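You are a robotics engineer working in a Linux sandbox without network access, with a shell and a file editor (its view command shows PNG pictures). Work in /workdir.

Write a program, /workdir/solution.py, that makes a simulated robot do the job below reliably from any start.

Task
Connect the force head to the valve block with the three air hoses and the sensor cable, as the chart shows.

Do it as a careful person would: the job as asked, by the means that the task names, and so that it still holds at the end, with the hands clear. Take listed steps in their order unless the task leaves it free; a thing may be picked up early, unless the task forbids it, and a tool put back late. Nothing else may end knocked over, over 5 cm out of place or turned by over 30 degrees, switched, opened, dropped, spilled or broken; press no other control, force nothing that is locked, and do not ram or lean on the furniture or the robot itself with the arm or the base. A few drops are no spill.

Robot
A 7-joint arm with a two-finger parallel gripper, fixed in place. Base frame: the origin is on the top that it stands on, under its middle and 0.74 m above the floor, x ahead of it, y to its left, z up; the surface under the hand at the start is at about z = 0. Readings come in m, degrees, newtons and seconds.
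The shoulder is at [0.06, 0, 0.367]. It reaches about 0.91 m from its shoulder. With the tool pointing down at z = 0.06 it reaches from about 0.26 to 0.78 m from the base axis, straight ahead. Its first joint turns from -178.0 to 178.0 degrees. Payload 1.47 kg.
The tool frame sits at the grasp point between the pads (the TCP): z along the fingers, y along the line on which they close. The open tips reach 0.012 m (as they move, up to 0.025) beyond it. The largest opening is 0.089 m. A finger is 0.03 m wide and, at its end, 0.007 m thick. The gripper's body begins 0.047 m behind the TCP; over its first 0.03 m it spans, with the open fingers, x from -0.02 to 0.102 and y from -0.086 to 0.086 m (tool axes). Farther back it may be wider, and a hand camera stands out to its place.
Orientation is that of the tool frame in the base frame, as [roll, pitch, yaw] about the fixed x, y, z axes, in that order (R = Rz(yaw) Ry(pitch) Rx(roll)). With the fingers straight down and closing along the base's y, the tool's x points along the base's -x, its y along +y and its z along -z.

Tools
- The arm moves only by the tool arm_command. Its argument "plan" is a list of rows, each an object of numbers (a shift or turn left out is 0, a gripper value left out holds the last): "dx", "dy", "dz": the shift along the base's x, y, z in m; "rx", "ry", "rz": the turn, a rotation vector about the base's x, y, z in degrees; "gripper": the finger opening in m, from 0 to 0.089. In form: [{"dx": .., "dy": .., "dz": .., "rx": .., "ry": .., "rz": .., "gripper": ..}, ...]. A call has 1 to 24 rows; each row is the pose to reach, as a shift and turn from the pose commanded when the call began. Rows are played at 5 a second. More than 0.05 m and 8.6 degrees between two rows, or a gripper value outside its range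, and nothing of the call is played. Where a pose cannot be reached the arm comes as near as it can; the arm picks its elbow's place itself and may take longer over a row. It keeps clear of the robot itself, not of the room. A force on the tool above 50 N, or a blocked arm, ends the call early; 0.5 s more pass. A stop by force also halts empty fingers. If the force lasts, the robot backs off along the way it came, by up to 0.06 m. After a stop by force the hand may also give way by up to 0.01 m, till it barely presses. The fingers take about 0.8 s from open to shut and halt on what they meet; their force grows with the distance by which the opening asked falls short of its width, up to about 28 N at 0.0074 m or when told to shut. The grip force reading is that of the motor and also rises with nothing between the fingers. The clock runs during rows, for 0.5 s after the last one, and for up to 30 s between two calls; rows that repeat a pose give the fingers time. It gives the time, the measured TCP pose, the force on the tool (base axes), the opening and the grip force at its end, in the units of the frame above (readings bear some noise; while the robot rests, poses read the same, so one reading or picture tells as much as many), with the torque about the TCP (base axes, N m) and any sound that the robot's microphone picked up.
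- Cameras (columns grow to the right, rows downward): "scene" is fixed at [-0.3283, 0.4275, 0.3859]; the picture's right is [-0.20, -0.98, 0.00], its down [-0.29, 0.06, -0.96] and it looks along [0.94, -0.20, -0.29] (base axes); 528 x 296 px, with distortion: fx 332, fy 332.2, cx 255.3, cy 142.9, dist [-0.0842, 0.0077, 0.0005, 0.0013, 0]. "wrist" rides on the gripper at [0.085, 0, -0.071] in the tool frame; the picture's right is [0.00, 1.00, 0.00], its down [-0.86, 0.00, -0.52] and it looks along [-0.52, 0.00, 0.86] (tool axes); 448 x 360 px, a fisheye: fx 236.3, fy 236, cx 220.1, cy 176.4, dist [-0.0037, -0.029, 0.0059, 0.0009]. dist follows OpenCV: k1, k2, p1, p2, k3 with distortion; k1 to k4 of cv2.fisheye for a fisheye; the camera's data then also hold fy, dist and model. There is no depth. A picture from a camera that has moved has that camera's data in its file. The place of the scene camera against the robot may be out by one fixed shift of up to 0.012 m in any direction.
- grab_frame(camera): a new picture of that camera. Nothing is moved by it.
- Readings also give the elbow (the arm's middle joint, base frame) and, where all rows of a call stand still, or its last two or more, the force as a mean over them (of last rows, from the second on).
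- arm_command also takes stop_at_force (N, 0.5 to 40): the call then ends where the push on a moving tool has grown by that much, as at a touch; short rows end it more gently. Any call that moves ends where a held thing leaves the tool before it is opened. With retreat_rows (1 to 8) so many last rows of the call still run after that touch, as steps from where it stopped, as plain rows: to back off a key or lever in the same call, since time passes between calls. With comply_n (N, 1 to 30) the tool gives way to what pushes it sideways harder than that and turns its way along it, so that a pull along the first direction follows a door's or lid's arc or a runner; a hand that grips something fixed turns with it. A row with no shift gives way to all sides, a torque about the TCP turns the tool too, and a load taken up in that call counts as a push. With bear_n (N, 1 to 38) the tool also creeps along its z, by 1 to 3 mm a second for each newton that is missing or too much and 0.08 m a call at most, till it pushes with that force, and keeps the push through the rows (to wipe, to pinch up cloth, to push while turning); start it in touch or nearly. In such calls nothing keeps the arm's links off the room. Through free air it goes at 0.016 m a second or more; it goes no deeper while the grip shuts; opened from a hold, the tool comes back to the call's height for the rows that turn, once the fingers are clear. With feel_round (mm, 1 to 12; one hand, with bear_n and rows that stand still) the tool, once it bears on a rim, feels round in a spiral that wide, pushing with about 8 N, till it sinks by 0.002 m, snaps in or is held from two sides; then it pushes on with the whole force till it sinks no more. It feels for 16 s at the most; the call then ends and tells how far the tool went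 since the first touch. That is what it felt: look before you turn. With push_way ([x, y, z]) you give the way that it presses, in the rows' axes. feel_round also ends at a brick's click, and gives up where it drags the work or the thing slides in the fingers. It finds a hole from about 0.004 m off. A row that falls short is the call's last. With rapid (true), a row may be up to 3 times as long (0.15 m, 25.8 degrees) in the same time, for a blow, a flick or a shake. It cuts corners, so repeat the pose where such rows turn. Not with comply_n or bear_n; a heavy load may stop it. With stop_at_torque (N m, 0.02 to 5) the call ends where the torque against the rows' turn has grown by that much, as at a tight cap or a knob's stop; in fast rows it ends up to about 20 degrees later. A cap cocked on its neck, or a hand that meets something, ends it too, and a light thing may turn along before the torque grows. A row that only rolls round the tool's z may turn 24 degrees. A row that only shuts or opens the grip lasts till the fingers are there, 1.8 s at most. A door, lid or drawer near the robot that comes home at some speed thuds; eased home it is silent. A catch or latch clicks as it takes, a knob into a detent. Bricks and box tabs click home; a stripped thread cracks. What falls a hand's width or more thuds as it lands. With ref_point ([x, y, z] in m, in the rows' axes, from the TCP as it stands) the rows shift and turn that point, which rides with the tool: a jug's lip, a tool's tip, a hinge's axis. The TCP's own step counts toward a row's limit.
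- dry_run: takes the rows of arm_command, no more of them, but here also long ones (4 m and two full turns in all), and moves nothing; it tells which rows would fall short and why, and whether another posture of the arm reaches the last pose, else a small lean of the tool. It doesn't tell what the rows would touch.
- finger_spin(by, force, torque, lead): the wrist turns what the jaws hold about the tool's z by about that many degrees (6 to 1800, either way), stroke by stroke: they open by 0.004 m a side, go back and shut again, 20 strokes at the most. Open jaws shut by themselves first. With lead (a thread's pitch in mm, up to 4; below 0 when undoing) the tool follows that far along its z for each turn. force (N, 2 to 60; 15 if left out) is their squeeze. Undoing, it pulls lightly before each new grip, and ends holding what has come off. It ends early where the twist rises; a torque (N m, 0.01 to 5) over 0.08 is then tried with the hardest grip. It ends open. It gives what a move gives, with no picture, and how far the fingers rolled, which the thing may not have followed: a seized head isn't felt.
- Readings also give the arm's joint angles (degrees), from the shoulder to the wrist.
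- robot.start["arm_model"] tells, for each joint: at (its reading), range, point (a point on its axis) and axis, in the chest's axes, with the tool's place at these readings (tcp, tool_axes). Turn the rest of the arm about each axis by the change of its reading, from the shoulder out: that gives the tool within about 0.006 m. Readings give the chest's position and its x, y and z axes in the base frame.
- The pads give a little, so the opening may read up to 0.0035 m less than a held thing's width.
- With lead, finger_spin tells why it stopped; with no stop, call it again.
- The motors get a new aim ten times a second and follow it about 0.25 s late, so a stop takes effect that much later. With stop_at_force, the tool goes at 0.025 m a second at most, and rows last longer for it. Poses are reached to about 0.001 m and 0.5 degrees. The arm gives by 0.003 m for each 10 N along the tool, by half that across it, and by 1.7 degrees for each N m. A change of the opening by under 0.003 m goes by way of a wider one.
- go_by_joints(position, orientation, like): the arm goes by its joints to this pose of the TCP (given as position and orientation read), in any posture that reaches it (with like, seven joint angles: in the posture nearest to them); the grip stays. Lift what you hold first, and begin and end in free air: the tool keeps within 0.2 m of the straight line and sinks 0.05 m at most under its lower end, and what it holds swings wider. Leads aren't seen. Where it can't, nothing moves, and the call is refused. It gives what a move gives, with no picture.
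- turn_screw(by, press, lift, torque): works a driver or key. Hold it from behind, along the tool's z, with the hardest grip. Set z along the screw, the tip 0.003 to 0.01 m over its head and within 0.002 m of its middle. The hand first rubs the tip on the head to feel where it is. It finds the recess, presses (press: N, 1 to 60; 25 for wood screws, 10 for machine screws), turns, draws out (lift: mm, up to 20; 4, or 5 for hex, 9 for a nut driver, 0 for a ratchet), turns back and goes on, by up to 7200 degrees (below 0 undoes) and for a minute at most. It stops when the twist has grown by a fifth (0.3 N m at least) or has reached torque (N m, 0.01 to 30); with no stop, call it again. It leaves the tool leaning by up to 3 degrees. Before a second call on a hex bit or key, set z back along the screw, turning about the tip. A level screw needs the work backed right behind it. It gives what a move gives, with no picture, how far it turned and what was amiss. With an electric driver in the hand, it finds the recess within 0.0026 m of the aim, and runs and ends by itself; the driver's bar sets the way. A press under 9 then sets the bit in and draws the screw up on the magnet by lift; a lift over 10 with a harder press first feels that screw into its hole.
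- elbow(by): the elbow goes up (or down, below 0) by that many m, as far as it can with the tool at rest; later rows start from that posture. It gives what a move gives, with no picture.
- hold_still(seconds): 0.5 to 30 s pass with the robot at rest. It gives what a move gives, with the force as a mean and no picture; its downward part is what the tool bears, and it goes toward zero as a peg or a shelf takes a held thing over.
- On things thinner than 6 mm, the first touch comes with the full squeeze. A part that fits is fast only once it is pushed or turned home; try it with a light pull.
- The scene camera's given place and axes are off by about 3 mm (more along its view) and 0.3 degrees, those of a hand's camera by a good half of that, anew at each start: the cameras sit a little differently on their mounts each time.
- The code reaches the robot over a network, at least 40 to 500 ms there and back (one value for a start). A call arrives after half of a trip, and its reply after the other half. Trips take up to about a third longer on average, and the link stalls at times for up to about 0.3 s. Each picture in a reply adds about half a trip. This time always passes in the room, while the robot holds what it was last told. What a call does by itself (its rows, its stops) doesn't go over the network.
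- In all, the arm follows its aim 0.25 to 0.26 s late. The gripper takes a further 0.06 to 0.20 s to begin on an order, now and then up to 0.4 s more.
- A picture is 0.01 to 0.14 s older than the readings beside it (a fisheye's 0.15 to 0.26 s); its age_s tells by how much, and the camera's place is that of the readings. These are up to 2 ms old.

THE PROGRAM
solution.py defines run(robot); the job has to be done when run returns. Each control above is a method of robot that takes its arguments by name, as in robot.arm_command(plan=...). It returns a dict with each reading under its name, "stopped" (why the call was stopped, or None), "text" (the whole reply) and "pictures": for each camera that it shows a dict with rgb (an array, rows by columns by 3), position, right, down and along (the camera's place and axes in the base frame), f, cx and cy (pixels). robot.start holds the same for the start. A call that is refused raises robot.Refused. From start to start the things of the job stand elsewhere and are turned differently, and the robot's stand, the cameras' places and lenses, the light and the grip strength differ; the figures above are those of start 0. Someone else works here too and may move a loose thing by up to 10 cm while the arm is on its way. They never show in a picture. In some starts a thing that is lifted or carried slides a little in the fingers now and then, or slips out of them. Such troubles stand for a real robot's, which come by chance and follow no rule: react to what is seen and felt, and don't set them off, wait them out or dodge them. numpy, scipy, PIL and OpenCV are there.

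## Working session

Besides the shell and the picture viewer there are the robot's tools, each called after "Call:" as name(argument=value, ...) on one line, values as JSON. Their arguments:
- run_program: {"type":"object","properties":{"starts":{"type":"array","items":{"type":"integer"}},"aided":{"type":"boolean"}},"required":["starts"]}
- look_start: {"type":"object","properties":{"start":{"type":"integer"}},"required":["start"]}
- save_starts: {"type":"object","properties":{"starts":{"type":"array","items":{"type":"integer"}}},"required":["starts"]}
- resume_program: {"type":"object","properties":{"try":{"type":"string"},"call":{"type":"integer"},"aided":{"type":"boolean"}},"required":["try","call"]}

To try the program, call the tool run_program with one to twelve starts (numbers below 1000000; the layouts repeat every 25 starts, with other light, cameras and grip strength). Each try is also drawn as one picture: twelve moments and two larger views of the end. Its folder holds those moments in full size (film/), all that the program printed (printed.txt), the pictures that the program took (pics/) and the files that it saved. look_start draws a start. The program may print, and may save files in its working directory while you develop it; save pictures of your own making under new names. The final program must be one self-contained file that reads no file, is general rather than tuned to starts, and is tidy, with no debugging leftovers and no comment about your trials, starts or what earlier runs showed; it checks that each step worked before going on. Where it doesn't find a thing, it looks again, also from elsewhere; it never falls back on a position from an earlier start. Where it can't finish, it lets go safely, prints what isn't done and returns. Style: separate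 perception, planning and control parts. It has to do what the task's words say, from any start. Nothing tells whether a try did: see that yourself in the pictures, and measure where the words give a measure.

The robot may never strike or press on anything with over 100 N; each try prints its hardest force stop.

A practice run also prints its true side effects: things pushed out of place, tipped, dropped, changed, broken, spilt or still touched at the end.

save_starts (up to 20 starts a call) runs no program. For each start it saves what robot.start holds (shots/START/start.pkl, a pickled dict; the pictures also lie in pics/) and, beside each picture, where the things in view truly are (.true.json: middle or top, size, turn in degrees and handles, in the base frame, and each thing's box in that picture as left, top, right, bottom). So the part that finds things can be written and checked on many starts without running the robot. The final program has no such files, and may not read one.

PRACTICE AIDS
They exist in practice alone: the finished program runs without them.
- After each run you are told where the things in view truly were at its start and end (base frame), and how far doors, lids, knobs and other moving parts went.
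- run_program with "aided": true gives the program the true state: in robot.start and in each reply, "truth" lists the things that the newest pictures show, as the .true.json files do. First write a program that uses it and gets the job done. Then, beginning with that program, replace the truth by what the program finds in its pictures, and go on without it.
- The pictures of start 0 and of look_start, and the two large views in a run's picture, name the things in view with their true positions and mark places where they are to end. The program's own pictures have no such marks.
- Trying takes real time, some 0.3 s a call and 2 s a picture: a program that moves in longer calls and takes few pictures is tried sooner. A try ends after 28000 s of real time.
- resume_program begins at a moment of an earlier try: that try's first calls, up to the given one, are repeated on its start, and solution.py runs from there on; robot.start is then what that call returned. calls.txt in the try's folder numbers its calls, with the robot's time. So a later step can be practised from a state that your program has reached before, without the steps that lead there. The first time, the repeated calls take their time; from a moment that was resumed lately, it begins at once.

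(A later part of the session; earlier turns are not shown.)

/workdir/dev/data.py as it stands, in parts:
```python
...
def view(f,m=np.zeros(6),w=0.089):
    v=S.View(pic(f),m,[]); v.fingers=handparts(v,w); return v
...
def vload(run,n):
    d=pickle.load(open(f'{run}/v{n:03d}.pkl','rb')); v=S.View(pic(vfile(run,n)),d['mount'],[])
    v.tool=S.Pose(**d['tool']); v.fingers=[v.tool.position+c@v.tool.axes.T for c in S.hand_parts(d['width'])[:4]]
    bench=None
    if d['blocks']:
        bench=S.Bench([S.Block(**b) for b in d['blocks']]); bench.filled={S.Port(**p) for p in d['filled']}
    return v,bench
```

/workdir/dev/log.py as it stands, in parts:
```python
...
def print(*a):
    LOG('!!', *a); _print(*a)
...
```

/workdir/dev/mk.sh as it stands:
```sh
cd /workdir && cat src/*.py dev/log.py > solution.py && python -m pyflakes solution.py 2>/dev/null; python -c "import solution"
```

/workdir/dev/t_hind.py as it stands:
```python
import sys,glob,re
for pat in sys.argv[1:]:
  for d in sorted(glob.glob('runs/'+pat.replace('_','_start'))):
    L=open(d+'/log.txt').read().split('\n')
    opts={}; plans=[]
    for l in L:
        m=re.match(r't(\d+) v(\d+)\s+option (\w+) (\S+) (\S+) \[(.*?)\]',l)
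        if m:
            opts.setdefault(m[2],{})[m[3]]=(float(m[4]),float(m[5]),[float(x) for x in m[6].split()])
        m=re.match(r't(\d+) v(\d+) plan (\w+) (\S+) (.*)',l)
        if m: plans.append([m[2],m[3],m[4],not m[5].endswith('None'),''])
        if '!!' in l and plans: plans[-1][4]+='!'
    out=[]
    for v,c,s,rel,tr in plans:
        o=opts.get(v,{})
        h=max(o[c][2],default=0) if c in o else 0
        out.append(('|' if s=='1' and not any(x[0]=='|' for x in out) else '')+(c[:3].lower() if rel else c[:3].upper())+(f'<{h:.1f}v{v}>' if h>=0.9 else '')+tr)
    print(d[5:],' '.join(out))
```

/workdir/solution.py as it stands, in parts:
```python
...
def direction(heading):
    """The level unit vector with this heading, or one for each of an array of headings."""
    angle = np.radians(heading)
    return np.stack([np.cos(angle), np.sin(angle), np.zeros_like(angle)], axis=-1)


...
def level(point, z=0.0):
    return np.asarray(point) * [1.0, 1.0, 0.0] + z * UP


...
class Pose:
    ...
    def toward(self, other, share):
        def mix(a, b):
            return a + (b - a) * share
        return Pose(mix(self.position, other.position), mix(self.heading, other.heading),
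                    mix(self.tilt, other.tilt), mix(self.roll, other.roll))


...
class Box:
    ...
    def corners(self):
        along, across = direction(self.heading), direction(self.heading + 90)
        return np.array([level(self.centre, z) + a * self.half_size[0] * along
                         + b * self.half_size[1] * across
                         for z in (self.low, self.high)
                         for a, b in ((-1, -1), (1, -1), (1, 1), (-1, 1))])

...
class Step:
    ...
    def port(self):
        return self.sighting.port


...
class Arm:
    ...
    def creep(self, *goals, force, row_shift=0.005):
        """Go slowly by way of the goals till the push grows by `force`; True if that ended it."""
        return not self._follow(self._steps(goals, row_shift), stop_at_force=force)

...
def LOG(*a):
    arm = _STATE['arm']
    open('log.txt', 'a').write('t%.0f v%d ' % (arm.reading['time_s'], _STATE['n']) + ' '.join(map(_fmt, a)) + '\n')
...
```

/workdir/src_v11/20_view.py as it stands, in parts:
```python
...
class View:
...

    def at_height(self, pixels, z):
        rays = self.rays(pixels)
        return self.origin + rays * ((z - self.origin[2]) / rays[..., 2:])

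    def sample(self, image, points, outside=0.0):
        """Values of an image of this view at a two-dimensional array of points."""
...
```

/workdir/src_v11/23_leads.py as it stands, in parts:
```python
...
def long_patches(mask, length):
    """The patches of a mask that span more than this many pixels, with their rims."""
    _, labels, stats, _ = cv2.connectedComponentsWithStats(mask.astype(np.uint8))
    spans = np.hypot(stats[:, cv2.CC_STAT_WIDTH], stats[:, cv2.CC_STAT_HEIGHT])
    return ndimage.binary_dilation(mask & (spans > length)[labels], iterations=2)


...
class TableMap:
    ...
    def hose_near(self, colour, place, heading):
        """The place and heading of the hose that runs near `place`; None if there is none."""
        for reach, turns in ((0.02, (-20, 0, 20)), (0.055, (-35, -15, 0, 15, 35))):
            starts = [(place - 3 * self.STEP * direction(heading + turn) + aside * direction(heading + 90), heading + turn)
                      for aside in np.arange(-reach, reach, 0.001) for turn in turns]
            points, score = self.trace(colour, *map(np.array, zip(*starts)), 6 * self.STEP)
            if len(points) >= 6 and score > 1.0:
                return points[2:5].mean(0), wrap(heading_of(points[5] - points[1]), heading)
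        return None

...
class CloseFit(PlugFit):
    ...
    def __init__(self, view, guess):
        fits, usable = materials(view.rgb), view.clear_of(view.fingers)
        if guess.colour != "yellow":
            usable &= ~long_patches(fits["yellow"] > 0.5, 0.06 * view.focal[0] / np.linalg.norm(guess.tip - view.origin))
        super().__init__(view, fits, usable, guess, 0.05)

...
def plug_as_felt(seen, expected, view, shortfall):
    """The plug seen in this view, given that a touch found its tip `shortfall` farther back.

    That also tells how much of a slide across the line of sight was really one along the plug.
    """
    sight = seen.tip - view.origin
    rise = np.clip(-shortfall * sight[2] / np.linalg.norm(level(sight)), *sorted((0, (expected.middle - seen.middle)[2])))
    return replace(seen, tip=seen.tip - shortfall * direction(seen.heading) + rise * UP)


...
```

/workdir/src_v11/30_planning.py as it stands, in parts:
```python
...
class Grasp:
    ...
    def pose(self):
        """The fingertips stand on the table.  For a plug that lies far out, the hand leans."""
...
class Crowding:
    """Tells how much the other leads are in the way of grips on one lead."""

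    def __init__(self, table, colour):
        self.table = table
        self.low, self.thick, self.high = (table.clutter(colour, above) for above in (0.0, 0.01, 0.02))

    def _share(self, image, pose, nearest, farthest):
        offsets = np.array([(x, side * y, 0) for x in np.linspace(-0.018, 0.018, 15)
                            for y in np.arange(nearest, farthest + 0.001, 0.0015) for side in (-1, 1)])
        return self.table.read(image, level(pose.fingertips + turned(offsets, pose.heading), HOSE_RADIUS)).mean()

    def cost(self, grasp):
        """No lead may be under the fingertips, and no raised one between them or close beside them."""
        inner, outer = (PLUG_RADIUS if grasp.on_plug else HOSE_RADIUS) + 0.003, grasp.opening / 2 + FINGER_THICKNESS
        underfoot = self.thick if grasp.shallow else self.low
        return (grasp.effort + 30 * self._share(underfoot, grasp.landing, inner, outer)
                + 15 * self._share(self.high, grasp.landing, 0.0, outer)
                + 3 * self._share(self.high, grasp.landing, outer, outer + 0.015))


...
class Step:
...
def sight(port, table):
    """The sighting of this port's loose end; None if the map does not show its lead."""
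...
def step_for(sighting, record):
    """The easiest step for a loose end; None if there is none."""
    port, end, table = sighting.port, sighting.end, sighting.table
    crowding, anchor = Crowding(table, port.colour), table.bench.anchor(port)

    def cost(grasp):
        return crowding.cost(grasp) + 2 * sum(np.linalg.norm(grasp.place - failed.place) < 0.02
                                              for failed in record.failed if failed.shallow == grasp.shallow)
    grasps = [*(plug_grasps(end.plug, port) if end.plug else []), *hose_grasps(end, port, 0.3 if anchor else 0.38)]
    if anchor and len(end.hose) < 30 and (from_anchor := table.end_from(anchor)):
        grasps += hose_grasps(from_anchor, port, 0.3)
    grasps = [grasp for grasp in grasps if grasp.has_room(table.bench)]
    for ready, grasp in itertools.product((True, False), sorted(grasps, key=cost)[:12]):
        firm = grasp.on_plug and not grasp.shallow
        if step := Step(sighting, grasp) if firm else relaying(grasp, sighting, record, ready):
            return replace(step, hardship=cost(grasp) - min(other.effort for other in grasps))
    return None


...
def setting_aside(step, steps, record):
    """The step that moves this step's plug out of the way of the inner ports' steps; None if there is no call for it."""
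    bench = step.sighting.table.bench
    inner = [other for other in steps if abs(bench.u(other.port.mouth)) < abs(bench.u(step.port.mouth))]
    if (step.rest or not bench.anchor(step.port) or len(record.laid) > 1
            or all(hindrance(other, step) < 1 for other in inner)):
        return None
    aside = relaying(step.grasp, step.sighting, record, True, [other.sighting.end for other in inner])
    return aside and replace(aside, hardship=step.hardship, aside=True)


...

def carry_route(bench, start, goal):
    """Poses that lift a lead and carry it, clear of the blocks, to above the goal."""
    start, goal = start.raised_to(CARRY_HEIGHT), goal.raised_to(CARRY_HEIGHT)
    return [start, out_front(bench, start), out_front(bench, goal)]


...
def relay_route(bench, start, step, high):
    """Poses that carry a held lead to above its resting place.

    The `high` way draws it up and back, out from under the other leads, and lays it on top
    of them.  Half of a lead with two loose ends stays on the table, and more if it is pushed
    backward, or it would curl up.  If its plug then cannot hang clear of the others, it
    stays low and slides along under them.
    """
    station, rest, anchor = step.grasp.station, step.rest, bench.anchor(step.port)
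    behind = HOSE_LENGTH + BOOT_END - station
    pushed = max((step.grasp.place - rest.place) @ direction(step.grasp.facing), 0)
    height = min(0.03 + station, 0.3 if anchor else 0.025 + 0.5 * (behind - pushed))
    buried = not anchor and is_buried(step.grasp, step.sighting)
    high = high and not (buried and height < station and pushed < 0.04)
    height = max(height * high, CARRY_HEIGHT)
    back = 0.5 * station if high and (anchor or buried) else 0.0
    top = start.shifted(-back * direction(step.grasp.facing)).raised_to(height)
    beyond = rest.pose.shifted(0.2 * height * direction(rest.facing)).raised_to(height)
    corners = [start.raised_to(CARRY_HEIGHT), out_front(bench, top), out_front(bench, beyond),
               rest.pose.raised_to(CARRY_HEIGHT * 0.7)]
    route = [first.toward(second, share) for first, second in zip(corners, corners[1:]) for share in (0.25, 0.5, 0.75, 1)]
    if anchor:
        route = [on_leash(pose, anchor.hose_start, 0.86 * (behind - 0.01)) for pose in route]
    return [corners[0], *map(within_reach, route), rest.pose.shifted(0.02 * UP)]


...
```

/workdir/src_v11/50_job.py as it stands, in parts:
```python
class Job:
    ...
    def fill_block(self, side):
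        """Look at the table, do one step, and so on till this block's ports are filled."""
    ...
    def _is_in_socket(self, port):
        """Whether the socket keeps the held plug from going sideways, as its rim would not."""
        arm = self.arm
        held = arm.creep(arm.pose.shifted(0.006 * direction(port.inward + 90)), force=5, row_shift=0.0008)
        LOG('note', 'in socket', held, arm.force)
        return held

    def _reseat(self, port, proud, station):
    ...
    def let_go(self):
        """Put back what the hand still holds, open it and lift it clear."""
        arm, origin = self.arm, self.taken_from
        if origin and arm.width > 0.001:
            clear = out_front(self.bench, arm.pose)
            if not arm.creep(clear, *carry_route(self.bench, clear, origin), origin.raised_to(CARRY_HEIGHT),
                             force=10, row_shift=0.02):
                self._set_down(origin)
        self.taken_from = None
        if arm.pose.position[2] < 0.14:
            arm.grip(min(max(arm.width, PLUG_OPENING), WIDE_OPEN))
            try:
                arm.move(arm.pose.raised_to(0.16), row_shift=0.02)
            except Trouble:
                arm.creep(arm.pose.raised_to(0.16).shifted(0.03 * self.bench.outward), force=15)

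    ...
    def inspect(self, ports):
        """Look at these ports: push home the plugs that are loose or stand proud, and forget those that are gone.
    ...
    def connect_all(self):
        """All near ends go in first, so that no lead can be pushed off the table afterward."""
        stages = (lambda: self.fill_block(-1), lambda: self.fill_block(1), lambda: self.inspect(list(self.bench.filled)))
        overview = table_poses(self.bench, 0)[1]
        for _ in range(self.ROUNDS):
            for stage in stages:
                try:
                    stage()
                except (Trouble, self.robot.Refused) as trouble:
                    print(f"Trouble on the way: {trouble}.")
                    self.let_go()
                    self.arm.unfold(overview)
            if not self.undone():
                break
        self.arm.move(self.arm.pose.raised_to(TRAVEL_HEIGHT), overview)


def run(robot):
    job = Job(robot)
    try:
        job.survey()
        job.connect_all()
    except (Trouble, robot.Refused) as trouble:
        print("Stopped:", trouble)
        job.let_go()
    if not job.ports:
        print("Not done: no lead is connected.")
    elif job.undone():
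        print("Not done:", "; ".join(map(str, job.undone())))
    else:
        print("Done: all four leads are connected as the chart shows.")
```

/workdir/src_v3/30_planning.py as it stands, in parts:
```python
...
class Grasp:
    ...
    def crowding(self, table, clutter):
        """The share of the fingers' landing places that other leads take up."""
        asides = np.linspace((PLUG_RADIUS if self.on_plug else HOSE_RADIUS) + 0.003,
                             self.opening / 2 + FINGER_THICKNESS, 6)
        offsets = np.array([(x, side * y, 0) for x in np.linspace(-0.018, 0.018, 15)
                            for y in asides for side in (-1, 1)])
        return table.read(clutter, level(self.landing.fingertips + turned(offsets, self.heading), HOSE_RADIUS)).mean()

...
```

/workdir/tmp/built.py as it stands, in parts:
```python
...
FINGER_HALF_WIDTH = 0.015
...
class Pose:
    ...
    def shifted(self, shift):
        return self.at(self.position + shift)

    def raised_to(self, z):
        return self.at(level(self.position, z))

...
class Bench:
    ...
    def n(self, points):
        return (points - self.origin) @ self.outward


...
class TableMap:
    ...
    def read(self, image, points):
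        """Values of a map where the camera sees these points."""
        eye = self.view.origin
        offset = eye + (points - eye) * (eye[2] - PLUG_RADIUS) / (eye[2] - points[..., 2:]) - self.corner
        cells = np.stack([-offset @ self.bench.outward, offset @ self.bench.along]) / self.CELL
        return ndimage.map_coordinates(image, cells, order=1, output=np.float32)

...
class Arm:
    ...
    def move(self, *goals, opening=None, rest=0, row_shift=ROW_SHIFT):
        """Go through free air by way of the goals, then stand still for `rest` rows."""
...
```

View /workdir/tmp/m.png

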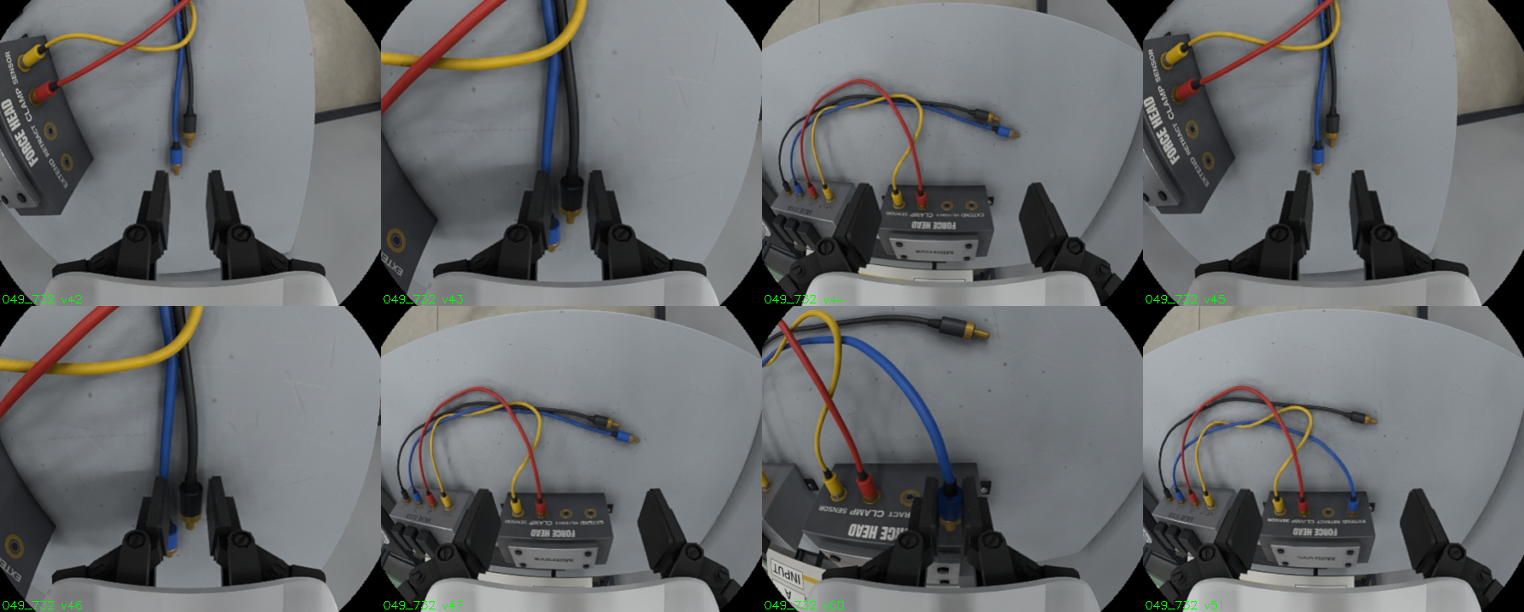

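```bash
cd /workdir && python - <<'E'
p='src/30_planning.py'; s=open(p).read()
old='''        """No lead may be under the fingertips, and no raised one between them or close beside them."""
'''
new='''        """No lead may be under the fingertips or between them, and no raised one close beside them."""
'''
assert old in s; s=s.replace(old,new)
old='''        return (grasp.effort + 30 * self._share(underfoot, grasp.landing, inner, outer)
'''
new='''        return (grasp.effort + 30 * self._share(underfoot, grasp.landing, inner, outer)
                + 10 * bool(grasp.run_in) * self._share(underfoot, grasp.landing, 0.0, inner - 0.001)
'''
assert old in s; s=s.replace(old,new)
old='''    """Tells how much the other leads are in the way of grips on one lead."""

'''
new='''    """Tells how much the other leads are in the way of grips on one lead."""

    BLOCKED = 9.0

'''
assert old in s; s=s.replace(old,new)
old='''    for ready, grasp in itertools.product((True, False), sorted(grasps, key=cost)[:12]):
'''
new='''    easiest = [grasp for grasp in sorted(grasps, key=cost)[:12] if crowding.cost(grasp) < Crowding.BLOCKED]
    for ready, grasp in itertools.product((True, False), easiest):
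'''
assert old in s; s=s.replace(old,new)
old='''def carry_route(bench, start, goal):'''
new='''def off_the_face(bench, pose):
    """The pose, drawn back so that the fingers can rise without rubbing on a block's face."""
    return pose.shifted(np.clip(FINGER_HALF_WIDTH + 0.008 - bench.n(pose.fingertips), 0, 0.008) * bench.outward)


def carry_route(bench, start, goal):'''
assert old in s; s=s.replace(old,new)
open(p,'w').write(s)
p='src/50_job.py'; s=open(p).read()
old='''            try:
                arm.move(arm.pose.raised_to(0.16), row_shift=0.02)
'''
new='''            clear = off_the_face(self.bench, arm.pose)
            try:
                arm.move(clear, clear.raised_to(0.16), row_shift=0.02)
'''
assert old in s; s=s.replace(old,new)
open(p,'w').write(s)
E
V=1 python dev/t_step.py 2 1.5 049_739:16:-1 049_739:21:-1 | cut -c1-200; python - <<'E'
import sys; sys.path.insert(0,'/workdir/dev')
from data import *
v,b=vload('/workdir/runs/049_start726',16); print(b.origin,b.n(np.array([0.403,0.1214,0])))
E
```

```text
   option yellow 0.87 0.8 [0.00 0.00 0.00] P(0.32 0.20 h158) G(0.325 0.200 t0 h-202 s35 r0)shallow G(0.315 0.234 t0 h-202 s35 r0)
   option red 1.21 0.0 [1.50 0.00 0.00] P(0.14 0.32 h173) G(0.149 0.322 t0 h-187 s35 r0) None
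   option blue 2.21 0.0 [1.60 0.45 0.00] P(0.22 0.21 h180) G(0.226 0.212 t0 h-180 s35 r0) None
   option black 2.94 0.3375169 [1.50 0.45 0.45] P(0.31 0.29 h178) G(0.311 0.286 t0 h-182 s35 r30) None
049_739:16:-1 -> ('yellow', 'G(0.325 0.200 t0 h-202 s35 r0)shallow', 'G(0.315 0.234 t0 h-202 s35 r0)', np.float32(0.8)) 4.4 4.8
   option yellow 0.87 0.8 [0.00 0.00 0.00] P(0.35 0.19 h146) G(0.356 0.188 t0 h-214 s35 r0)shallow G(0.345 0.234 t0 h-199 s35 r0)
   option red 1.20 0.0 [1.50 0.00 0.00] P(0.14 0.32 h173) G(0.149 0.322 t0 h-187 s35 r0) None
   option blue 2.21 0.0 [1.60 0.45 0.00] P(0.25 0.22 h164) G(0.259 0.222 t0 h-196 s35 r0) None
   option black 2.06 0.41602048 [0.00 0.45 1.00] P(0.31 0.29 h178) G(0.310 0.286 t0 h-182 s35 r30) None
049_739:21:-1 -> ('yellow', 'G(0.356 0.188 t0 h-214 s35 r0)shallow', 'G(0.345 0.234 t0 h-199 s35 r0)', np.float32(0.8)) 4.9 3.8
[0.4743 0.1049 0.    ] 0.016460517437561085
```

```bash
cd /workdir && sh dev/mk.sh && cp -r src src_v12
```

```text
(no output)
```

Call:
run_program(starts=[734,736,737,738,740,741,742,743,744,745,746,747])

```text
start 734: the program ran to its end; ended at 525 s after 248 calls; force stops 0; side effects: none; picture: runs/050_start734/film.png
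truly, at the start (base frame, m): red air hose middle [0.544, 0.314, 0.004]; red coupling middle [0.801, 0.295, 0.007], turned 82.0 degrees; red coupling middle [0.288, 0.346, 0.007], turned 76.0 degrees; blue air hose middle [0.474, 0.328, 0.005]; blue coupling middle [0.731, 0.339, 0.007], turned 81.0 degrees; blue coupling middle [0.216, 0.312, 0.007], turned 82.0 degrees; yellow sensor cable middle [0.577, 0.189, 0.003]; yellow connector middle [0.831, 0.233, 0.007], turned 98.0 degrees; yellow connector middle [0.323, 0.146, 0.007], turned 98.0 degrees; black air hose middle [0.419, 0.2, 0.004]; black coupling middle [0.677, 0.217, 0.007], turned 89.0 degrees; black coupling middle [0.162, 0.183, 0.007], turned 89.0 degrees
truly, at the end (base frame, m): red air hose middle [0.476, 0.244, 0.036]; red coupling middle [0.589, 0.117, 0.055], turned 176.0 degrees; red coupling middle [0.361, 0.117, 0.055], turned 39.0 degrees; blue air hose middle [0.493, 0.219, 0.043]; blue coupling middle [0.672, 0.118, 0.055], turned 149.0 degrees; blue coupling middle [0.319, 0.118, 0.055], turned 68.0 degrees; yellow sensor cable middle [0.476, 0.249, 0.028]; yellow connector middle [0.547, 0.117, 0.055], turned 180.0 degrees; yellow connector middle [0.403, 0.117, 0.055], turned 136.0 degrees; black air hose middle [0.453, 0.217, 0.034]; black coupling middle [0.63, 0.118, 0.055], turned 180.0 degrees; black coupling middle [0.277, 0.117, 0.055], turned 95.0 degrees
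Done: all four leads are connected as the chart shows.

start 736: the program ran to its end; ended at 748 s after 322 calls; force stops 0; side effects: none; picture: runs/050_start736/film.png
truly, at the start (base frame, m): red air hose middle [0.457, 0.361, 0.005]; red coupling middle [0.626, 0.556, 0.007], turned 132.0 degrees; red coupling middle [0.277, 0.178, 0.007], turned -21.0 degrees; blue air hose middle [0.42, 0.363, 0.004]; blue coupling middle [0.639, 0.499, 0.007], turned 121.0 degrees; blue coupling middle [0.207, 0.219, 0.007], turned 127.0 degrees; yellow sensor cable middle [0.546, 0.305, 0.003]; yellow connector middle [0.729, 0.488, 0.007], turned 133.0 degrees; yellow connector middle [0.364, 0.124, 0.007], turned 133.0 degrees; black air hose middle [0.41, 0.266, 0.006]; black coupling middle [0.54, 0.487, 0.009], turned -115.0 degrees; black coupling middle [0.256, 0.059, 0.007], turned 137.0 degrees
truly, at the end (base frame, m): red air hose middle [0.378, 0.295, 0.029]; red coupling middle [0.546, 0.287, 0.055], turned 45.0 degrees; red coupling middle [0.385, 0.126, 0.055], turned 46.0 degrees; blue air hose middle [0.411, 0.292, 0.034]; blue coupling middle [0.605, 0.346, 0.055], turned -122.0 degrees; blue coupling middle [0.355, 0.097, 0.055], turned 147.0 degrees; yellow sensor cable middle [0.367, 0.295, 0.03]; yellow connector middle [0.516, 0.257, 0.055], turned -134.0 degrees; yellow connector middle [0.414, 0.156, 0.055], turned 93.0 degrees; black air hose middle [0.382, 0.262, 0.036]; black coupling middle [0.575, 0.317, 0.055], turned -135.0 degrees; black coupling middle [0.325, 0.067, 0.055], turned -135.0 degrees
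Done: all four leads are connected as the chart shows.

start 737: the program ran to its end; ended at 700 s after 288 calls; force stops 0; side effects: none; picture: runs/050_start737/film.png
truly, at the start (base frame, m): red air hose middle [0.364, 0.275, 0.005]; red coupling middle [0.617, 0.223, 0.007], turned -101.0 degrees; red coupling middle [0.113, 0.334, 0.007], turned 78.0 degrees; blue air hose middle [0.398, 0.294, 0.004]; blue coupling middle [0.653, 0.317, 0.007], turned 83.0 degrees; blue coupling middle [0.144, 0.248, 0.007], turned 91.0 degrees; yellow sensor cable middle [0.526, 0.154, 0.003]; yellow connector middle [0.784, 0.169, 0.007], turned 91.0 degrees; yellow connector middle [0.269, 0.14, 0.007], turned 91.0 degrees; black air hose middle [0.509, 0.265, 0.006]; black coupling middle [0.763, 0.307, 0.007], turned 22.0 degrees; black coupling middle [0.258, 0.206, 0.007], turned 105.0 degrees
truly, at the end (base frame, m): red air hose middle [0.477, 0.243, 0.03]; red coupling middle [0.589, 0.117, 0.055], turned -179.0 degrees; red coupling middle [0.361, 0.117, 0.055], turned 179.0 degrees; blue air hose middle [0.496, 0.218, 0.045]; blue coupling middle [0.673, 0.117, 0.055], turned 0.0 degrees; blue coupling middle [0.319, 0.118, 0.055], turned -1.0 degrees; yellow sensor cable middle [0.48, 0.244, 0.028]; yellow connector middle [0.547, 0.117, 0.055], turned 180.0 degrees; yellow connector middle [0.403, 0.117, 0.055], turned -179.0 degrees; black air hose middle [0.452, 0.218, 0.04]; black coupling middle [0.631, 0.117, 0.055], turned -179.0 degrees; black coupling middle [0.277, 0.117, 0.055], turned 67.0 degrees
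Done: all four leads are connected as the chart shows.

start 738: the program ran to its end; ended at 650 s after 280 calls; force stops 0; side effects: none; picture: runs/050_start738/film.png
truly, at the start (base frame, m): red air hose middle [0.404, 0.287, 0.006]; red coupling middle [0.655, 0.345, 0.007], turned 84.0 degrees; red coupling middle [0.159, 0.206, 0.008], turned -158.0 degrees; blue air hose middle [0.395, 0.278, 0.005]; blue coupling middle [0.623, 0.372, 0.008], turned -55.0 degrees; blue coupling middle [0.146, 0.292, 0.007], turned 74.0 degrees; yellow sensor cable middle [0.581, 0.151, 0.003]; yellow connector middle [0.326, 0.181, 0.007], turned 88.0 degrees; black air hose middle [0.492, 0.155, 0.005]; black coupling middle [0.745, 0.191, 0.007], turned 114.0 degrees; black coupling middle [0.235, 0.161, 0.007], turned 76.0 degrees
truly, at the end (base frame, m): red air hose middle [0.477, 0.243, 0.034]; red coupling middle [0.589, 0.118, 0.055], turned 1.0 degrees; red coupling middle [0.361, 0.117, 0.055], turned 0.0 degrees; blue air hose middle [0.494, 0.218, 0.043]; blue coupling middle [0.672, 0.117, 0.055], turned -1.0 degrees; blue coupling middle [0.319, 0.117, 0.055], turned -98.0 degrees; yellow sensor cable middle [0.477, 0.249, 0.027]; yellow connector middle [0.547, 0.117, 0.055], turned -161.0 degrees; yellow connector middle [0.403, 0.117, 0.055], turned 118.0 degrees; black air hose middle [0.454, 0.215, 0.036]; black coupling middle [0.63, 0.117, 0.055], turned 2.0 degrees; black coupling middle [0.277, 0.117, 0.055], turned -75.0 degrees
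Trouble with the black lead's plug on the near block: the lead slipped out.
Done: all four leads are connected as the chart shows.

start 740: the program ran to its end; ended at 571 s after 258 calls; force stops 0; side effects: none; picture: runs/050_start740/film.png
truly, at the start (base frame, m): red air hose middle [0.404, 0.309, 0.004]; red coupling middle [0.654, 0.37, 0.007], turned 102.0 degrees; red coupling middle [0.153, 0.248, 0.007], turned 101.0 degrees; blue air hose middle [0.556, 0.263, 0.007]; blue coupling middle [0.806, 0.311, 0.007], turned 79.0 degrees; blue coupling middle [0.32, 0.162, 0.008], turned -151.0 degrees; yellow sensor cable middle [0.58, 0.265, 0.003]; yellow connector middle [0.836, 0.251, 0.007], turned 87.0 degrees; yellow connector middle [0.325, 0.248, 0.007], turned 103.0 degrees; black air hose middle [0.567, 0.219, 0.004]; black coupling middle [0.825, 0.223, 0.007], turned 88.0 degrees; black coupling middle [0.31, 0.23, 0.007], turned 80.0 degrees
truly, at the end (base frame, m): red air hose middle [0.475, 0.244, 0.041]; red coupling middle [0.589, 0.117, 0.055], turned 1.0 degrees; red coupling middle [0.361, 0.117, 0.055], turned 0.0 degrees; blue air hose middle [0.496, 0.217, 0.043]; blue coupling middle [0.672, 0.117, 0.055], turned 2.0 degrees; blue coupling middle [0.319, 0.117, 0.055], turned -1.0 degrees; yellow sensor cable middle [0.477, 0.249, 0.03]; yellow connector middle [0.547, 0.117, 0.055], turned -180.0 degrees; yellow connector middle [0.403, 0.117, 0.055], turned 179.0 degrees; black air hose middle [0.453, 0.217, 0.035]; black coupling middle [0.63, 0.117, 0.055], turned 162.0 degrees; black coupling middle [0.277, 0.117, 0.055], turned 73.0 degrees
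Done: all four leads are connected as the chart shows.

start 741: the program ran to its end; ended at 474 s after 233 calls; force stops 0; side effects: none; picture: runs/050_start741/film.png
truly, at the start (base frame, m): red air hose middle [0.389, 0.326, 0.004]; red coupling middle [0.647, 0.332, 0.007], turned 88.0 degrees; red coupling middle [0.131, 0.32, 0.007], turned 87.0 degrees; blue air hose middle [0.519, 0.278, 0.004]; blue coupling middle [0.776, 0.251, 0.007], turned 81.0 degrees; blue coupling middle [0.262, 0.303, 0.007], turned 79.0 degrees; yellow sensor cable middle [0.547, 0.168, 0.003]; yellow connector middle [0.805, 0.173, 0.007], turned 89.0 degrees; yellow connector middle [0.289, 0.164, 0.007], turned 89.0 degrees; black air hose middle [0.492, 0.212, 0.004]; black coupling middle [0.75, 0.205, 0.007], turned 84.0 degrees; black coupling middle [0.234, 0.221, 0.007], turned 84.0 degrees
truly, at the end (base frame, m): red air hose middle [0.475, 0.242, 0.031]; red coupling middle [0.589, 0.117, 0.055], turned 176.0 degrees; red coupling middle [0.361, 0.117, 0.055], turned 57.0 degrees; blue air hose middle [0.496, 0.218, 0.043]; blue coupling middle [0.673, 0.117, 0.055], turned 40.0 degrees; blue coupling middle [0.319, 0.117, 0.055], turned 25.0 degrees; yellow sensor cable middle [0.477, 0.248, 0.026]; yellow connector middle [0.547, 0.117, 0.055], turned 1.0 degrees; yellow connector middle [0.403, 0.117, 0.055], turned 1.0 degrees; black air hose middle [0.454, 0.216, 0.033]; black coupling middle [0.63, 0.117, 0.055], turned 159.0 degrees; black coupling middle [0.277, 0.117, 0.055], turned 63.0 degrees
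Done: all four leads are connected as the chart shows.

start 742: the program ran to its end; ended at 686 s after 301 calls; force stops 0; side effects: none; picture: runs/050_start742/film.png
truly, at the start (base frame, m): red air hose middle [0.386, 0.227, 0.004]; red coupling middle [0.644, 0.227, 0.007], turned 88.0 degrees; red coupling middle [0.129, 0.225, 0.007], turned 89.0 degrees; blue air hose middle [0.552, 0.297, 0.004]; blue coupling middle [0.804, 0.349, 0.007], turned 99.0 degrees; blue coupling middle [0.296, 0.271, 0.007], turned 82.0 degrees; yellow sensor cable middle [0.574, 0.183, 0.003]; yellow connector middle [0.828, 0.227, 0.007], turned 95.0 degrees; yellow connector middle [0.32, 0.148, 0.007], turned 98.0 degrees; black air hose middle [0.488, 0.199, 0.005]; black coupling middle [0.739, 0.168, 0.008], turned 161.0 degrees; black coupling middle [0.237, 0.156, 0.007], turned 105.0 degrees
truly, at the end (base frame, m): red air hose middle [0.474, 0.241, 0.028]; red coupling middle [0.589, 0.118, 0.055], turned 1.0 degrees; red coupling middle [0.361, 0.117, 0.055], turned 1.0 degrees; blue air hose middle [0.496, 0.218, 0.042]; blue coupling middle [0.673, 0.117, 0.055], turned 168.0 degrees; blue coupling middle [0.319, 0.117, 0.055], turned 112.0 degrees; yellow sensor cable middle [0.459, 0.249, 0.035]; yellow connector middle [0.546, 0.117, 0.055], turned 51.0 degrees; yellow connector middle [0.403, 0.117, 0.055], turned 1.0 degrees; black air hose middle [0.453, 0.216, 0.032]; black coupling middle [0.63, 0.118, 0.055], turned 175.0 degrees; black coupling middle [0.277, 0.117, 0.055], turned 75.0 degrees
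Trouble with the blue lead's plug on the far block: a move was stopped: stopped in row 7: the held thing left the tool; the commanded pose is now the measured one.
Done: all four leads are connected as the chart shows.

start 743: the program ran to its end; ended at 733 s after 333 calls; force stops 0; side effects: none; picture: runs/050_start743/film.png
truly, at the start (base frame, m): red air hose middle [0.4, 0.282, 0.005]; red coupling middle [0.654, 0.24, 0.008], turned 171.0 degrees; red coupling middle [0.144, 0.318, 0.007], turned 77.0 degrees; blue air hose middle [0.441, 0.333, 0.004]; blue coupling middle [0.698, 0.308, 0.007], turned 81.0 degrees; blue coupling middle [0.184, 0.357, 0.007], turned 80.0 degrees; yellow sensor cable middle [0.581, 0.238, 0.006]; yellow connector middle [0.821, 0.251, 0.007], turned 81.0 degrees; yellow connector middle [0.443, 0.082, 0.012], turned -7.0 degrees; black air hose middle [0.427, 0.185, 0.004]; black coupling middle [0.681, 0.143, 0.007], turned 73.0 degrees; black coupling middle [0.172, 0.229, 0.007], turned 74.0 degrees
truly, at the end (base frame, m): red air hose middle [0.475, 0.242, 0.028]; red coupling middle [0.589, 0.117, 0.055], turned 178.0 degrees; red coupling middle [0.361, 0.117, 0.055], turned 81.0 degrees; blue air hose middle [0.496, 0.219, 0.043]; blue coupling middle [0.673, 0.117, 0.055], turned -10.0 degrees; blue coupling middle [0.319, 0.117, 0.055], turned 60.0 degrees; yellow sensor cable middle [0.473, 0.245, 0.029]; yellow connector middle [0.547, 0.117, 0.055], turned 1.0 degrees; yellow connector middle [0.403, 0.117, 0.055], turned -97.0 degrees; black air hose middle [0.454, 0.216, 0.032]; black coupling middle [0.631, 0.117, 0.055], turned -26.0 degrees; black coupling middle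 [0.277, 0.117, 0.055], turned 119.0 degrees
Trouble with the yellow lead's plug on the near block: the fingers did not close on it alone.
Done: all four leads are connected as the chart shows.

start 744: the program ran to its end; ended at 679 s after 306 calls; force stops 0; side effects: none; picture: runs/050_start744/film.png
truly, at the start (base frame, m): red air hose middle [0.4, 0.324, 0.004]; red coupling middle [0.654, 0.282, 0.007], turned 62.0 degrees; red coupling middle [0.145, 0.366, 0.007], turned 75.0 degrees; blue air hose middle [0.386, 0.275, 0.005]; blue coupling middle [0.639, 0.316, 0.008], turned -164.0 degrees; blue coupling middle [0.128, 0.268, 0.007], turned 75.0 degrees; yellow sensor cable middle [0.56, 0.236, 0.003]; yellow connector middle [0.809, 0.3, 0.007], turned 98.0 degrees; yellow connector middle [0.31, 0.177, 0.007], turned 99.0 degrees; black air hose middle [0.516, 0.242, 0.005]; black coupling middle [0.773, 0.242, 0.007], turned 93.0 degrees; black coupling middle [0.258, 0.236, 0.007], turned 85.0 degrees
truly, at the end (base frame, m): red air hose middle [0.474, 0.242, 0.031]; red coupling middle [0.589, 0.117, 0.055], turned -178.0 degrees; red coupling middle [0.361, 0.117, 0.055], turned 107.0 degrees; blue air hose middle [0.497, 0.217, 0.034]; blue coupling middle [0.673, 0.117, 0.055], turned -180.0 degrees; blue coupling middle [0.319, 0.117, 0.055], turned 178.0 degrees; yellow sensor cable middle [0.476, 0.249, 0.027]; yellow connector middle [0.547, 0.118, 0.055], turned 105.0 degrees; yellow connector middle [0.403, 0.117, 0.055], turned 90.0 degrees; black air hose middle [0.453, 0.218, 0.036]; black coupling middle [0.63, 0.117, 0.055], turned -165.0 degrees; black coupling middle [0.277, 0.117, 0.055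], turned 94.0 degrees
Trouble with the yellow lead's plug on the far block: the fingers came down on something.
Done: all four leads are connected as the chart shows.

start 745: the program ran to its end; ended at 587 s after 282 calls; force stops 0; side effects: none; picture: runs/050_start745/film.png
truly, at the start (base frame, m): red air hose middle [0.384, 0.244, 0.004]; red coupling middle [0.642, 0.246, 0.007], turned 84.0 degrees; red coupling middle [0.126, 0.245, 0.007], turned 83.0 degrees; blue air hose middle [0.455, 0.31, 0.004]; blue coupling middle [0.711, 0.283, 0.007], turned 81.0 degrees; blue coupling middle [0.198, 0.336, 0.007], turned 79.0 degrees; yellow sensor cable middle [0.555, 0.225, 0.003]; yellow connector middle [0.813, 0.227, 0.007], turned 87.0 degrees; yellow connector middle [0.297, 0.218, 0.007], turned 89.0 degrees; black air hose middle [0.564, 0.173, 0.004]; black coupling middle [0.822, 0.184, 0.007], turned 88.0 degrees; black coupling middle [0.306, 0.162, 0.007], turned 88.0 degrees
truly, at the end (base frame, m): red air hose middle [0.474, 0.243, 0.032]; red coupling middle [0.589, 0.117, 0.055], turned 79.0 degrees; red coupling middle [0.361, 0.117, 0.055], turned 69.0 degrees; blue air hose middle [0.496, 0.218, 0.044]; blue coupling middle [0.673, 0.117, 0.055], turned 78.0 degrees; blue coupling middle [0.319, 0.117, 0.055], turned 84.0 degrees; yellow sensor cable middle [0.485, 0.248, 0.027]; yellow connector middle [0.547, 0.118, 0.055], turned 54.0 degrees; yellow connector middle [0.403, 0.117, 0.055], turned 18.0 degrees; black air hose middle [0.453, 0.216, 0.034]; black coupling middle [0.63, 0.117, 0.055], turned 48.0 degrees; black coupling middle [0.277, 0.117, 0.055], turned 100.0 degrees
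Trouble with the yellow lead's plug on the near block: the fingers came down on something.
Done: all four leads are connected as the chart shows.

start 746: the program ran to its end; ended at 724 s after 301 calls; force stops 0; side effects: none; picture: runs/050_start746/film.png
truly, at the start (base frame, m): red air hose middle [0.47, 0.361, 0.004]; red coupling middle [0.728, 0.355, 0.007], turned 85.0 degrees; red coupling middle [0.212, 0.367, 0.007], turned 84.0 degrees; blue air hose middle [0.565, 0.295, 0.004]; blue coupling middle [0.822, 0.281, 0.007], turned 84.0 degrees; blue coupling middle [0.307, 0.307, 0.007], turned 82.0 degrees; yellow sensor cable middle [0.546, 0.161, 0.003]; yellow connector middle [0.803, 0.172, 0.007], turned 89.0 degrees; yellow connector middle [0.288, 0.155, 0.007], turned 91.0 degrees; black air hose middle [0.463, 0.19, 0.005]; black coupling middle [0.716, 0.141, 0.008], turned 165.0 degrees; black coupling middle [0.207, 0.228, 0.007], turned 75.0 degrees
truly, at the end (base frame, m): red air hose middle [0.475, 0.243, 0.033]; red coupling middle [0.589, 0.118, 0.055], turned 15.0 degrees; red coupling middle [0.361, 0.117, 0.055], turned 94.0 degrees; blue air hose middle [0.497, 0.219, 0.045]; blue coupling middle [0.673, 0.117, 0.055], turned 49.0 degrees; blue coupling middle [0.319, 0.117, 0.055], turned 10.0 degrees; yellow sensor cable middle [0.477, 0.248, 0.028]; yellow connector middle [0.547, 0.117, 0.055], turned 179.0 degrees; yellow connector middle [0.403, 0.117, 0.055], turned 170.0 degrees; black air hose middle [0.456, 0.217, 0.031]; black coupling middle [0.63, 0.117, 0.055], turned -178.0 degrees; black coupling middle [0.277, 0.117, 0.054], turned 168.0 degrees
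Trouble with the yellow lead's plug on the far block: the lead caught on something.
Done: all four leads are connected as the chart shows.

start 747: the program ran to its end; ended at 622 s after 278 calls; force stops 0; side effects: none; picture: runs/050_start747/film.png
truly, at the start (base frame, m): red air hose middle [0.448, 0.357, 0.004]; red coupling middle [0.705, 0.371, 0.007], turned 88.0 degrees; red coupling middle [0.19, 0.342, 0.007], turned 88.0 degrees; blue air hose middle [0.522, 0.311, 0.004]; blue coupling middle [0.779, 0.289, 0.007], turned 80.0 degrees; blue coupling middle [0.265, 0.329, 0.007], turned 82.0 degrees; yellow sensor cable middle [0.513, 0.199, 0.003]; yellow connector middle [0.763, 0.145, 0.007], turned 85.0 degrees; yellow connector middle [0.262, 0.254, 0.007], turned 86.0 degrees; black air hose middle [0.551, 0.205, 0.005]; black coupling middle [0.808, 0.215, 0.007], turned 74.0 degrees; black coupling middle [0.294, 0.194, 0.007], turned 81.0 degrees
truly, at the end (base frame, m): red air hose middle [0.481, 0.241, 0.026]; red coupling middle [0.589, 0.118, 0.055], turned -146.0 degrees; red coupling middle [0.361, 0.117, 0.055], turned 87.0 degrees; blue air hose middle [0.497, 0.219, 0.043]; blue coupling middle [0.673, 0.117, 0.055], turned 159.0 degrees; blue coupling middle [0.32, 0.117, 0.055], turned 35.0 degrees; yellow sensor cable middle [0.489, 0.245, 0.028]; yellow connector middle [0.547, 0.117, 0.055], turned 180.0 degrees; yellow connector middle [0.403, 0.117, 0.055], turned 105.0 degrees; black air hose middle [0.452, 0.218, 0.038]; black coupling middle [0.63, 0.117, 0.055], turned 180.0 degrees; black coupling middle [0.277, 0.117, 0.055], turned 80.0 degrees
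Trouble with the black lead's plug on the far block: a move was stopped: stopped in row 8: the held thing left the tool; the commanded pose is now the measured one.
Done: all four leads are connected as the chart shows.
```

```bash
cd /workdir && python - <<'E'
p='src/50_job.py'; s=open(p).read()
old='''        held = arm.creep(arm.pose.shifted(0.006 * direction(port.inward + 90)), force=5, row_shift=0.0008)
        LOG('note', 'in socket', held, arm.force)
        return held
'''
new='''        return arm.creep(arm.pose.shifted(0.006 * direction(port.inward + 90)), force=5, row_shift=0.0008)
'''
assert old in s; s=s.replace(old,new)
old='''        print("Stopped:", trouble)
        job.let_go()
'''
new='''        print(f"Stopped: {trouble}.")
        if job.bench:
            job.let_go()
'''
assert old in s; s=s.replace(old,new)
open(p,'w').write(s)
E
cat > dev/final.sh <<'E'
cd /workdir && cat src/*.py | grep -v 'LOG(' > solution.py && python -c "import solution" && wc -l solution.py
E
sh dev/final.sh; python -m pyflakes solution.py; grep -n -E "LOG|DEBUG|open\(|pickle|truth" solution.py; awk 'length>120' solution.py | wc -l; awk 'length>120 {print FILENAME": "FNR": "length}' src/*.py | head -40; grep -n "#" solution.py | grep -v -E "^[0-9]+:\s*# (----|====)" 
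```

```text
1942 solution.py
6
src/23_leads.py: 215: 123
src/23_leads.py: 280: 121
src/23_leads.py: 324: 122
src/30_planning.py: 379: 121
src/30_planning.py: 405: 228
src/30_planning.py: 452: 122
src/50_job.py: 199: 150
src/50_job.py: 241: 127
src/50_job.py: 334: 121
19:# Sizes of the equipment.
26:TABLE_EDGE, TABLE_END = 0.305, 0.6  # in front of the blocks, and along them from their middle
31:# Where each part of a plug ends, measured back from the tip of its nose.
35:# Sizes of the robot.
47:# Geometry
306:# Perception
966:# Planning
973:# How far behind its tip a plug is gripped: by its body, or by its boot to push on the body from behind.
981:# A wide and a tight way for a lead to run from its socket: how far toward the other block, and how far out.
1462:# Control
1465:# What the opening reads on a plug and on a hose, and forces in newtons.
1817:                # The nose has stuck in the socket's mouth, which has drawn it toward the middle.
python3.13: No module named pyflakes
```

```bash
cd /workdir && python dev/t_hind.py '050_*'; python - <<'E'
import ast,re
s=open('/workdir/solution.py').read(); t=ast.parse(s)
names=[n.name for n in ast.walk(t) if isinstance(n,(ast.FunctionDef,ast.ClassDef))]+[x.id for n in t.body if isinstance(n,ast.Assign) for g in n.targets for x in ast.walk(g) if isinstance(x,ast.Name)]
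print('unused:',[n for n in set(names) if len(re.findall(r'\b'+n+r'\b',s))<2])
E
```

```text
050_start734 bla yel YEL BLU RED BLA |YEL BLA RED<1.2v38> BLU!
050_start736 yel yel bla red yel YEL RED BLU BLA |yel YEL RED<1.2v49> BLA BLU!
050_start737 yel YEL<1.5v12> RED blu BLU<1.0v22> BLA |YEL RED bla BLA BLU!
050_start738 bla! red bla blu YEL<1.5v19> RED<1.5v23> BLU BLA |YEL BLA RED<1.2v44> BLU!
050_start740 red blu yel YEL<1.5v16> RED<1.5v20> BLU<1.0v24> BLA |YEL<1.2v32> BLA RED BLU!
050_start741 yel YEL RED BLU BLA |YEL<1.5v29> RED BLA BLU!
050_start742 bla red RED<1.5v14> BLA<1.0v18> yel yel YEL BLU |bla YEL RED BLA BLU! BLU!
050_start743 bla RED BLU yel BLA yel yel! yel YEL |bla YEL<1.2v47> RED BLA BLU!
050_start744 yel YEL RED blu BLU BLA |yel! blu<1.5v32> RED<1.5v35> BLA<1.5v39> yel YEL BLU!
050_start745 red bla YEL! yel YEL RED BLU BLA |YEL RED BLA BLU!
050_start746 yel YEL RED BLU BLA |yel<1.6v29>! yel bla YEL RED BLA BLU!
050_start747 RED YEL BLA BLU |yel YEL RED bla BLA! bla BLA BLU!
unused: ['at_height', '__str__']
```

```bash
cd /workdir && python - <<'E'
def sub(p,old,new):
    s=open(p).read(); assert old in s,(p,old); open(p,'w').write(s.replace(old,new))
sub('src/20_view.py','''    def at_height(self, pixels, z):
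        rays = self.rays(pixels)
        return self.origin + rays * ((z - self.origin[2]) / rays[..., 2:])

''','')
sub('src/23_leads.py','''            starts = [(place - 3 * self.STEP * direction(heading + turn) + aside * direction(heading + 90), heading + turn)
                      for aside in np.arange(-reach, reach, 0.001) for turn in turns]
''','''            starts = [(place - 3 * self.STEP * direction(heading + turn) + aside * direction(heading + 90),
                       heading + turn) for aside in np.arange(-reach, reach, 0.001) for turn in turns]
''')
sub('src/23_leads.py','''            usable &= ~long_patches(fits["yellow"] > 0.5, 0.06 * view.focal[0] / np.linalg.norm(guess.tip - view.origin))
''','''            pixel_size = np.linalg.norm(guess.tip - view.origin) / view.focal[0]
            usable &= ~long_patches(fits["yellow"] > 0.5, 0.06 / pixel_size)
''')
sub('src/23_leads.py','''    rise = np.clip(-shortfall * sight[2] / np.linalg.norm(level(sight)), *sorted((0, (expected.middle - seen.middle)[2])))
''','''    drop = (expected.middle - seen.middle)[2]
    rise = np.clip(-shortfall * sight[2] / np.linalg.norm(level(sight)), min(drop, 0), max(drop, 0))
''')
sub('src/30_planning.py','''    """The step that moves this step's plug out of the way of the inner ports' steps; None if there is no call for it."""
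''','''    """The step that moves this step's plug out of the way of the inner ports' steps; None if it need not."""
''')
sub('src/30_planning.py','''    route = [first.toward(second, share) for first, second in zip(corners, corners[1:]) for share in (0.25, 0.5, 0.75, 1)]
''','''    route = [first.toward(second, share)
             for first, second in zip(corners, corners[1:]) for share in (0.25, 0.5, 0.75, 1)]
''')
sub('src/50_job.py','''        stages = (lambda: self.fill_block(-1), lambda: self.fill_block(1), lambda: self.inspect(list(self.bench.filled)))
''','''        stages = (lambda: self.fill_block(-1), lambda: self.fill_block(1),
                  lambda: self.inspect(list(self.bench.filled)))
''')
E
sh dev/final.sh; awk 'length>120' solution.py | wc -l; cp -r src src_v13; cp solution.py tmp/final_v13.py
```

```text
1942 solution.py
0
```

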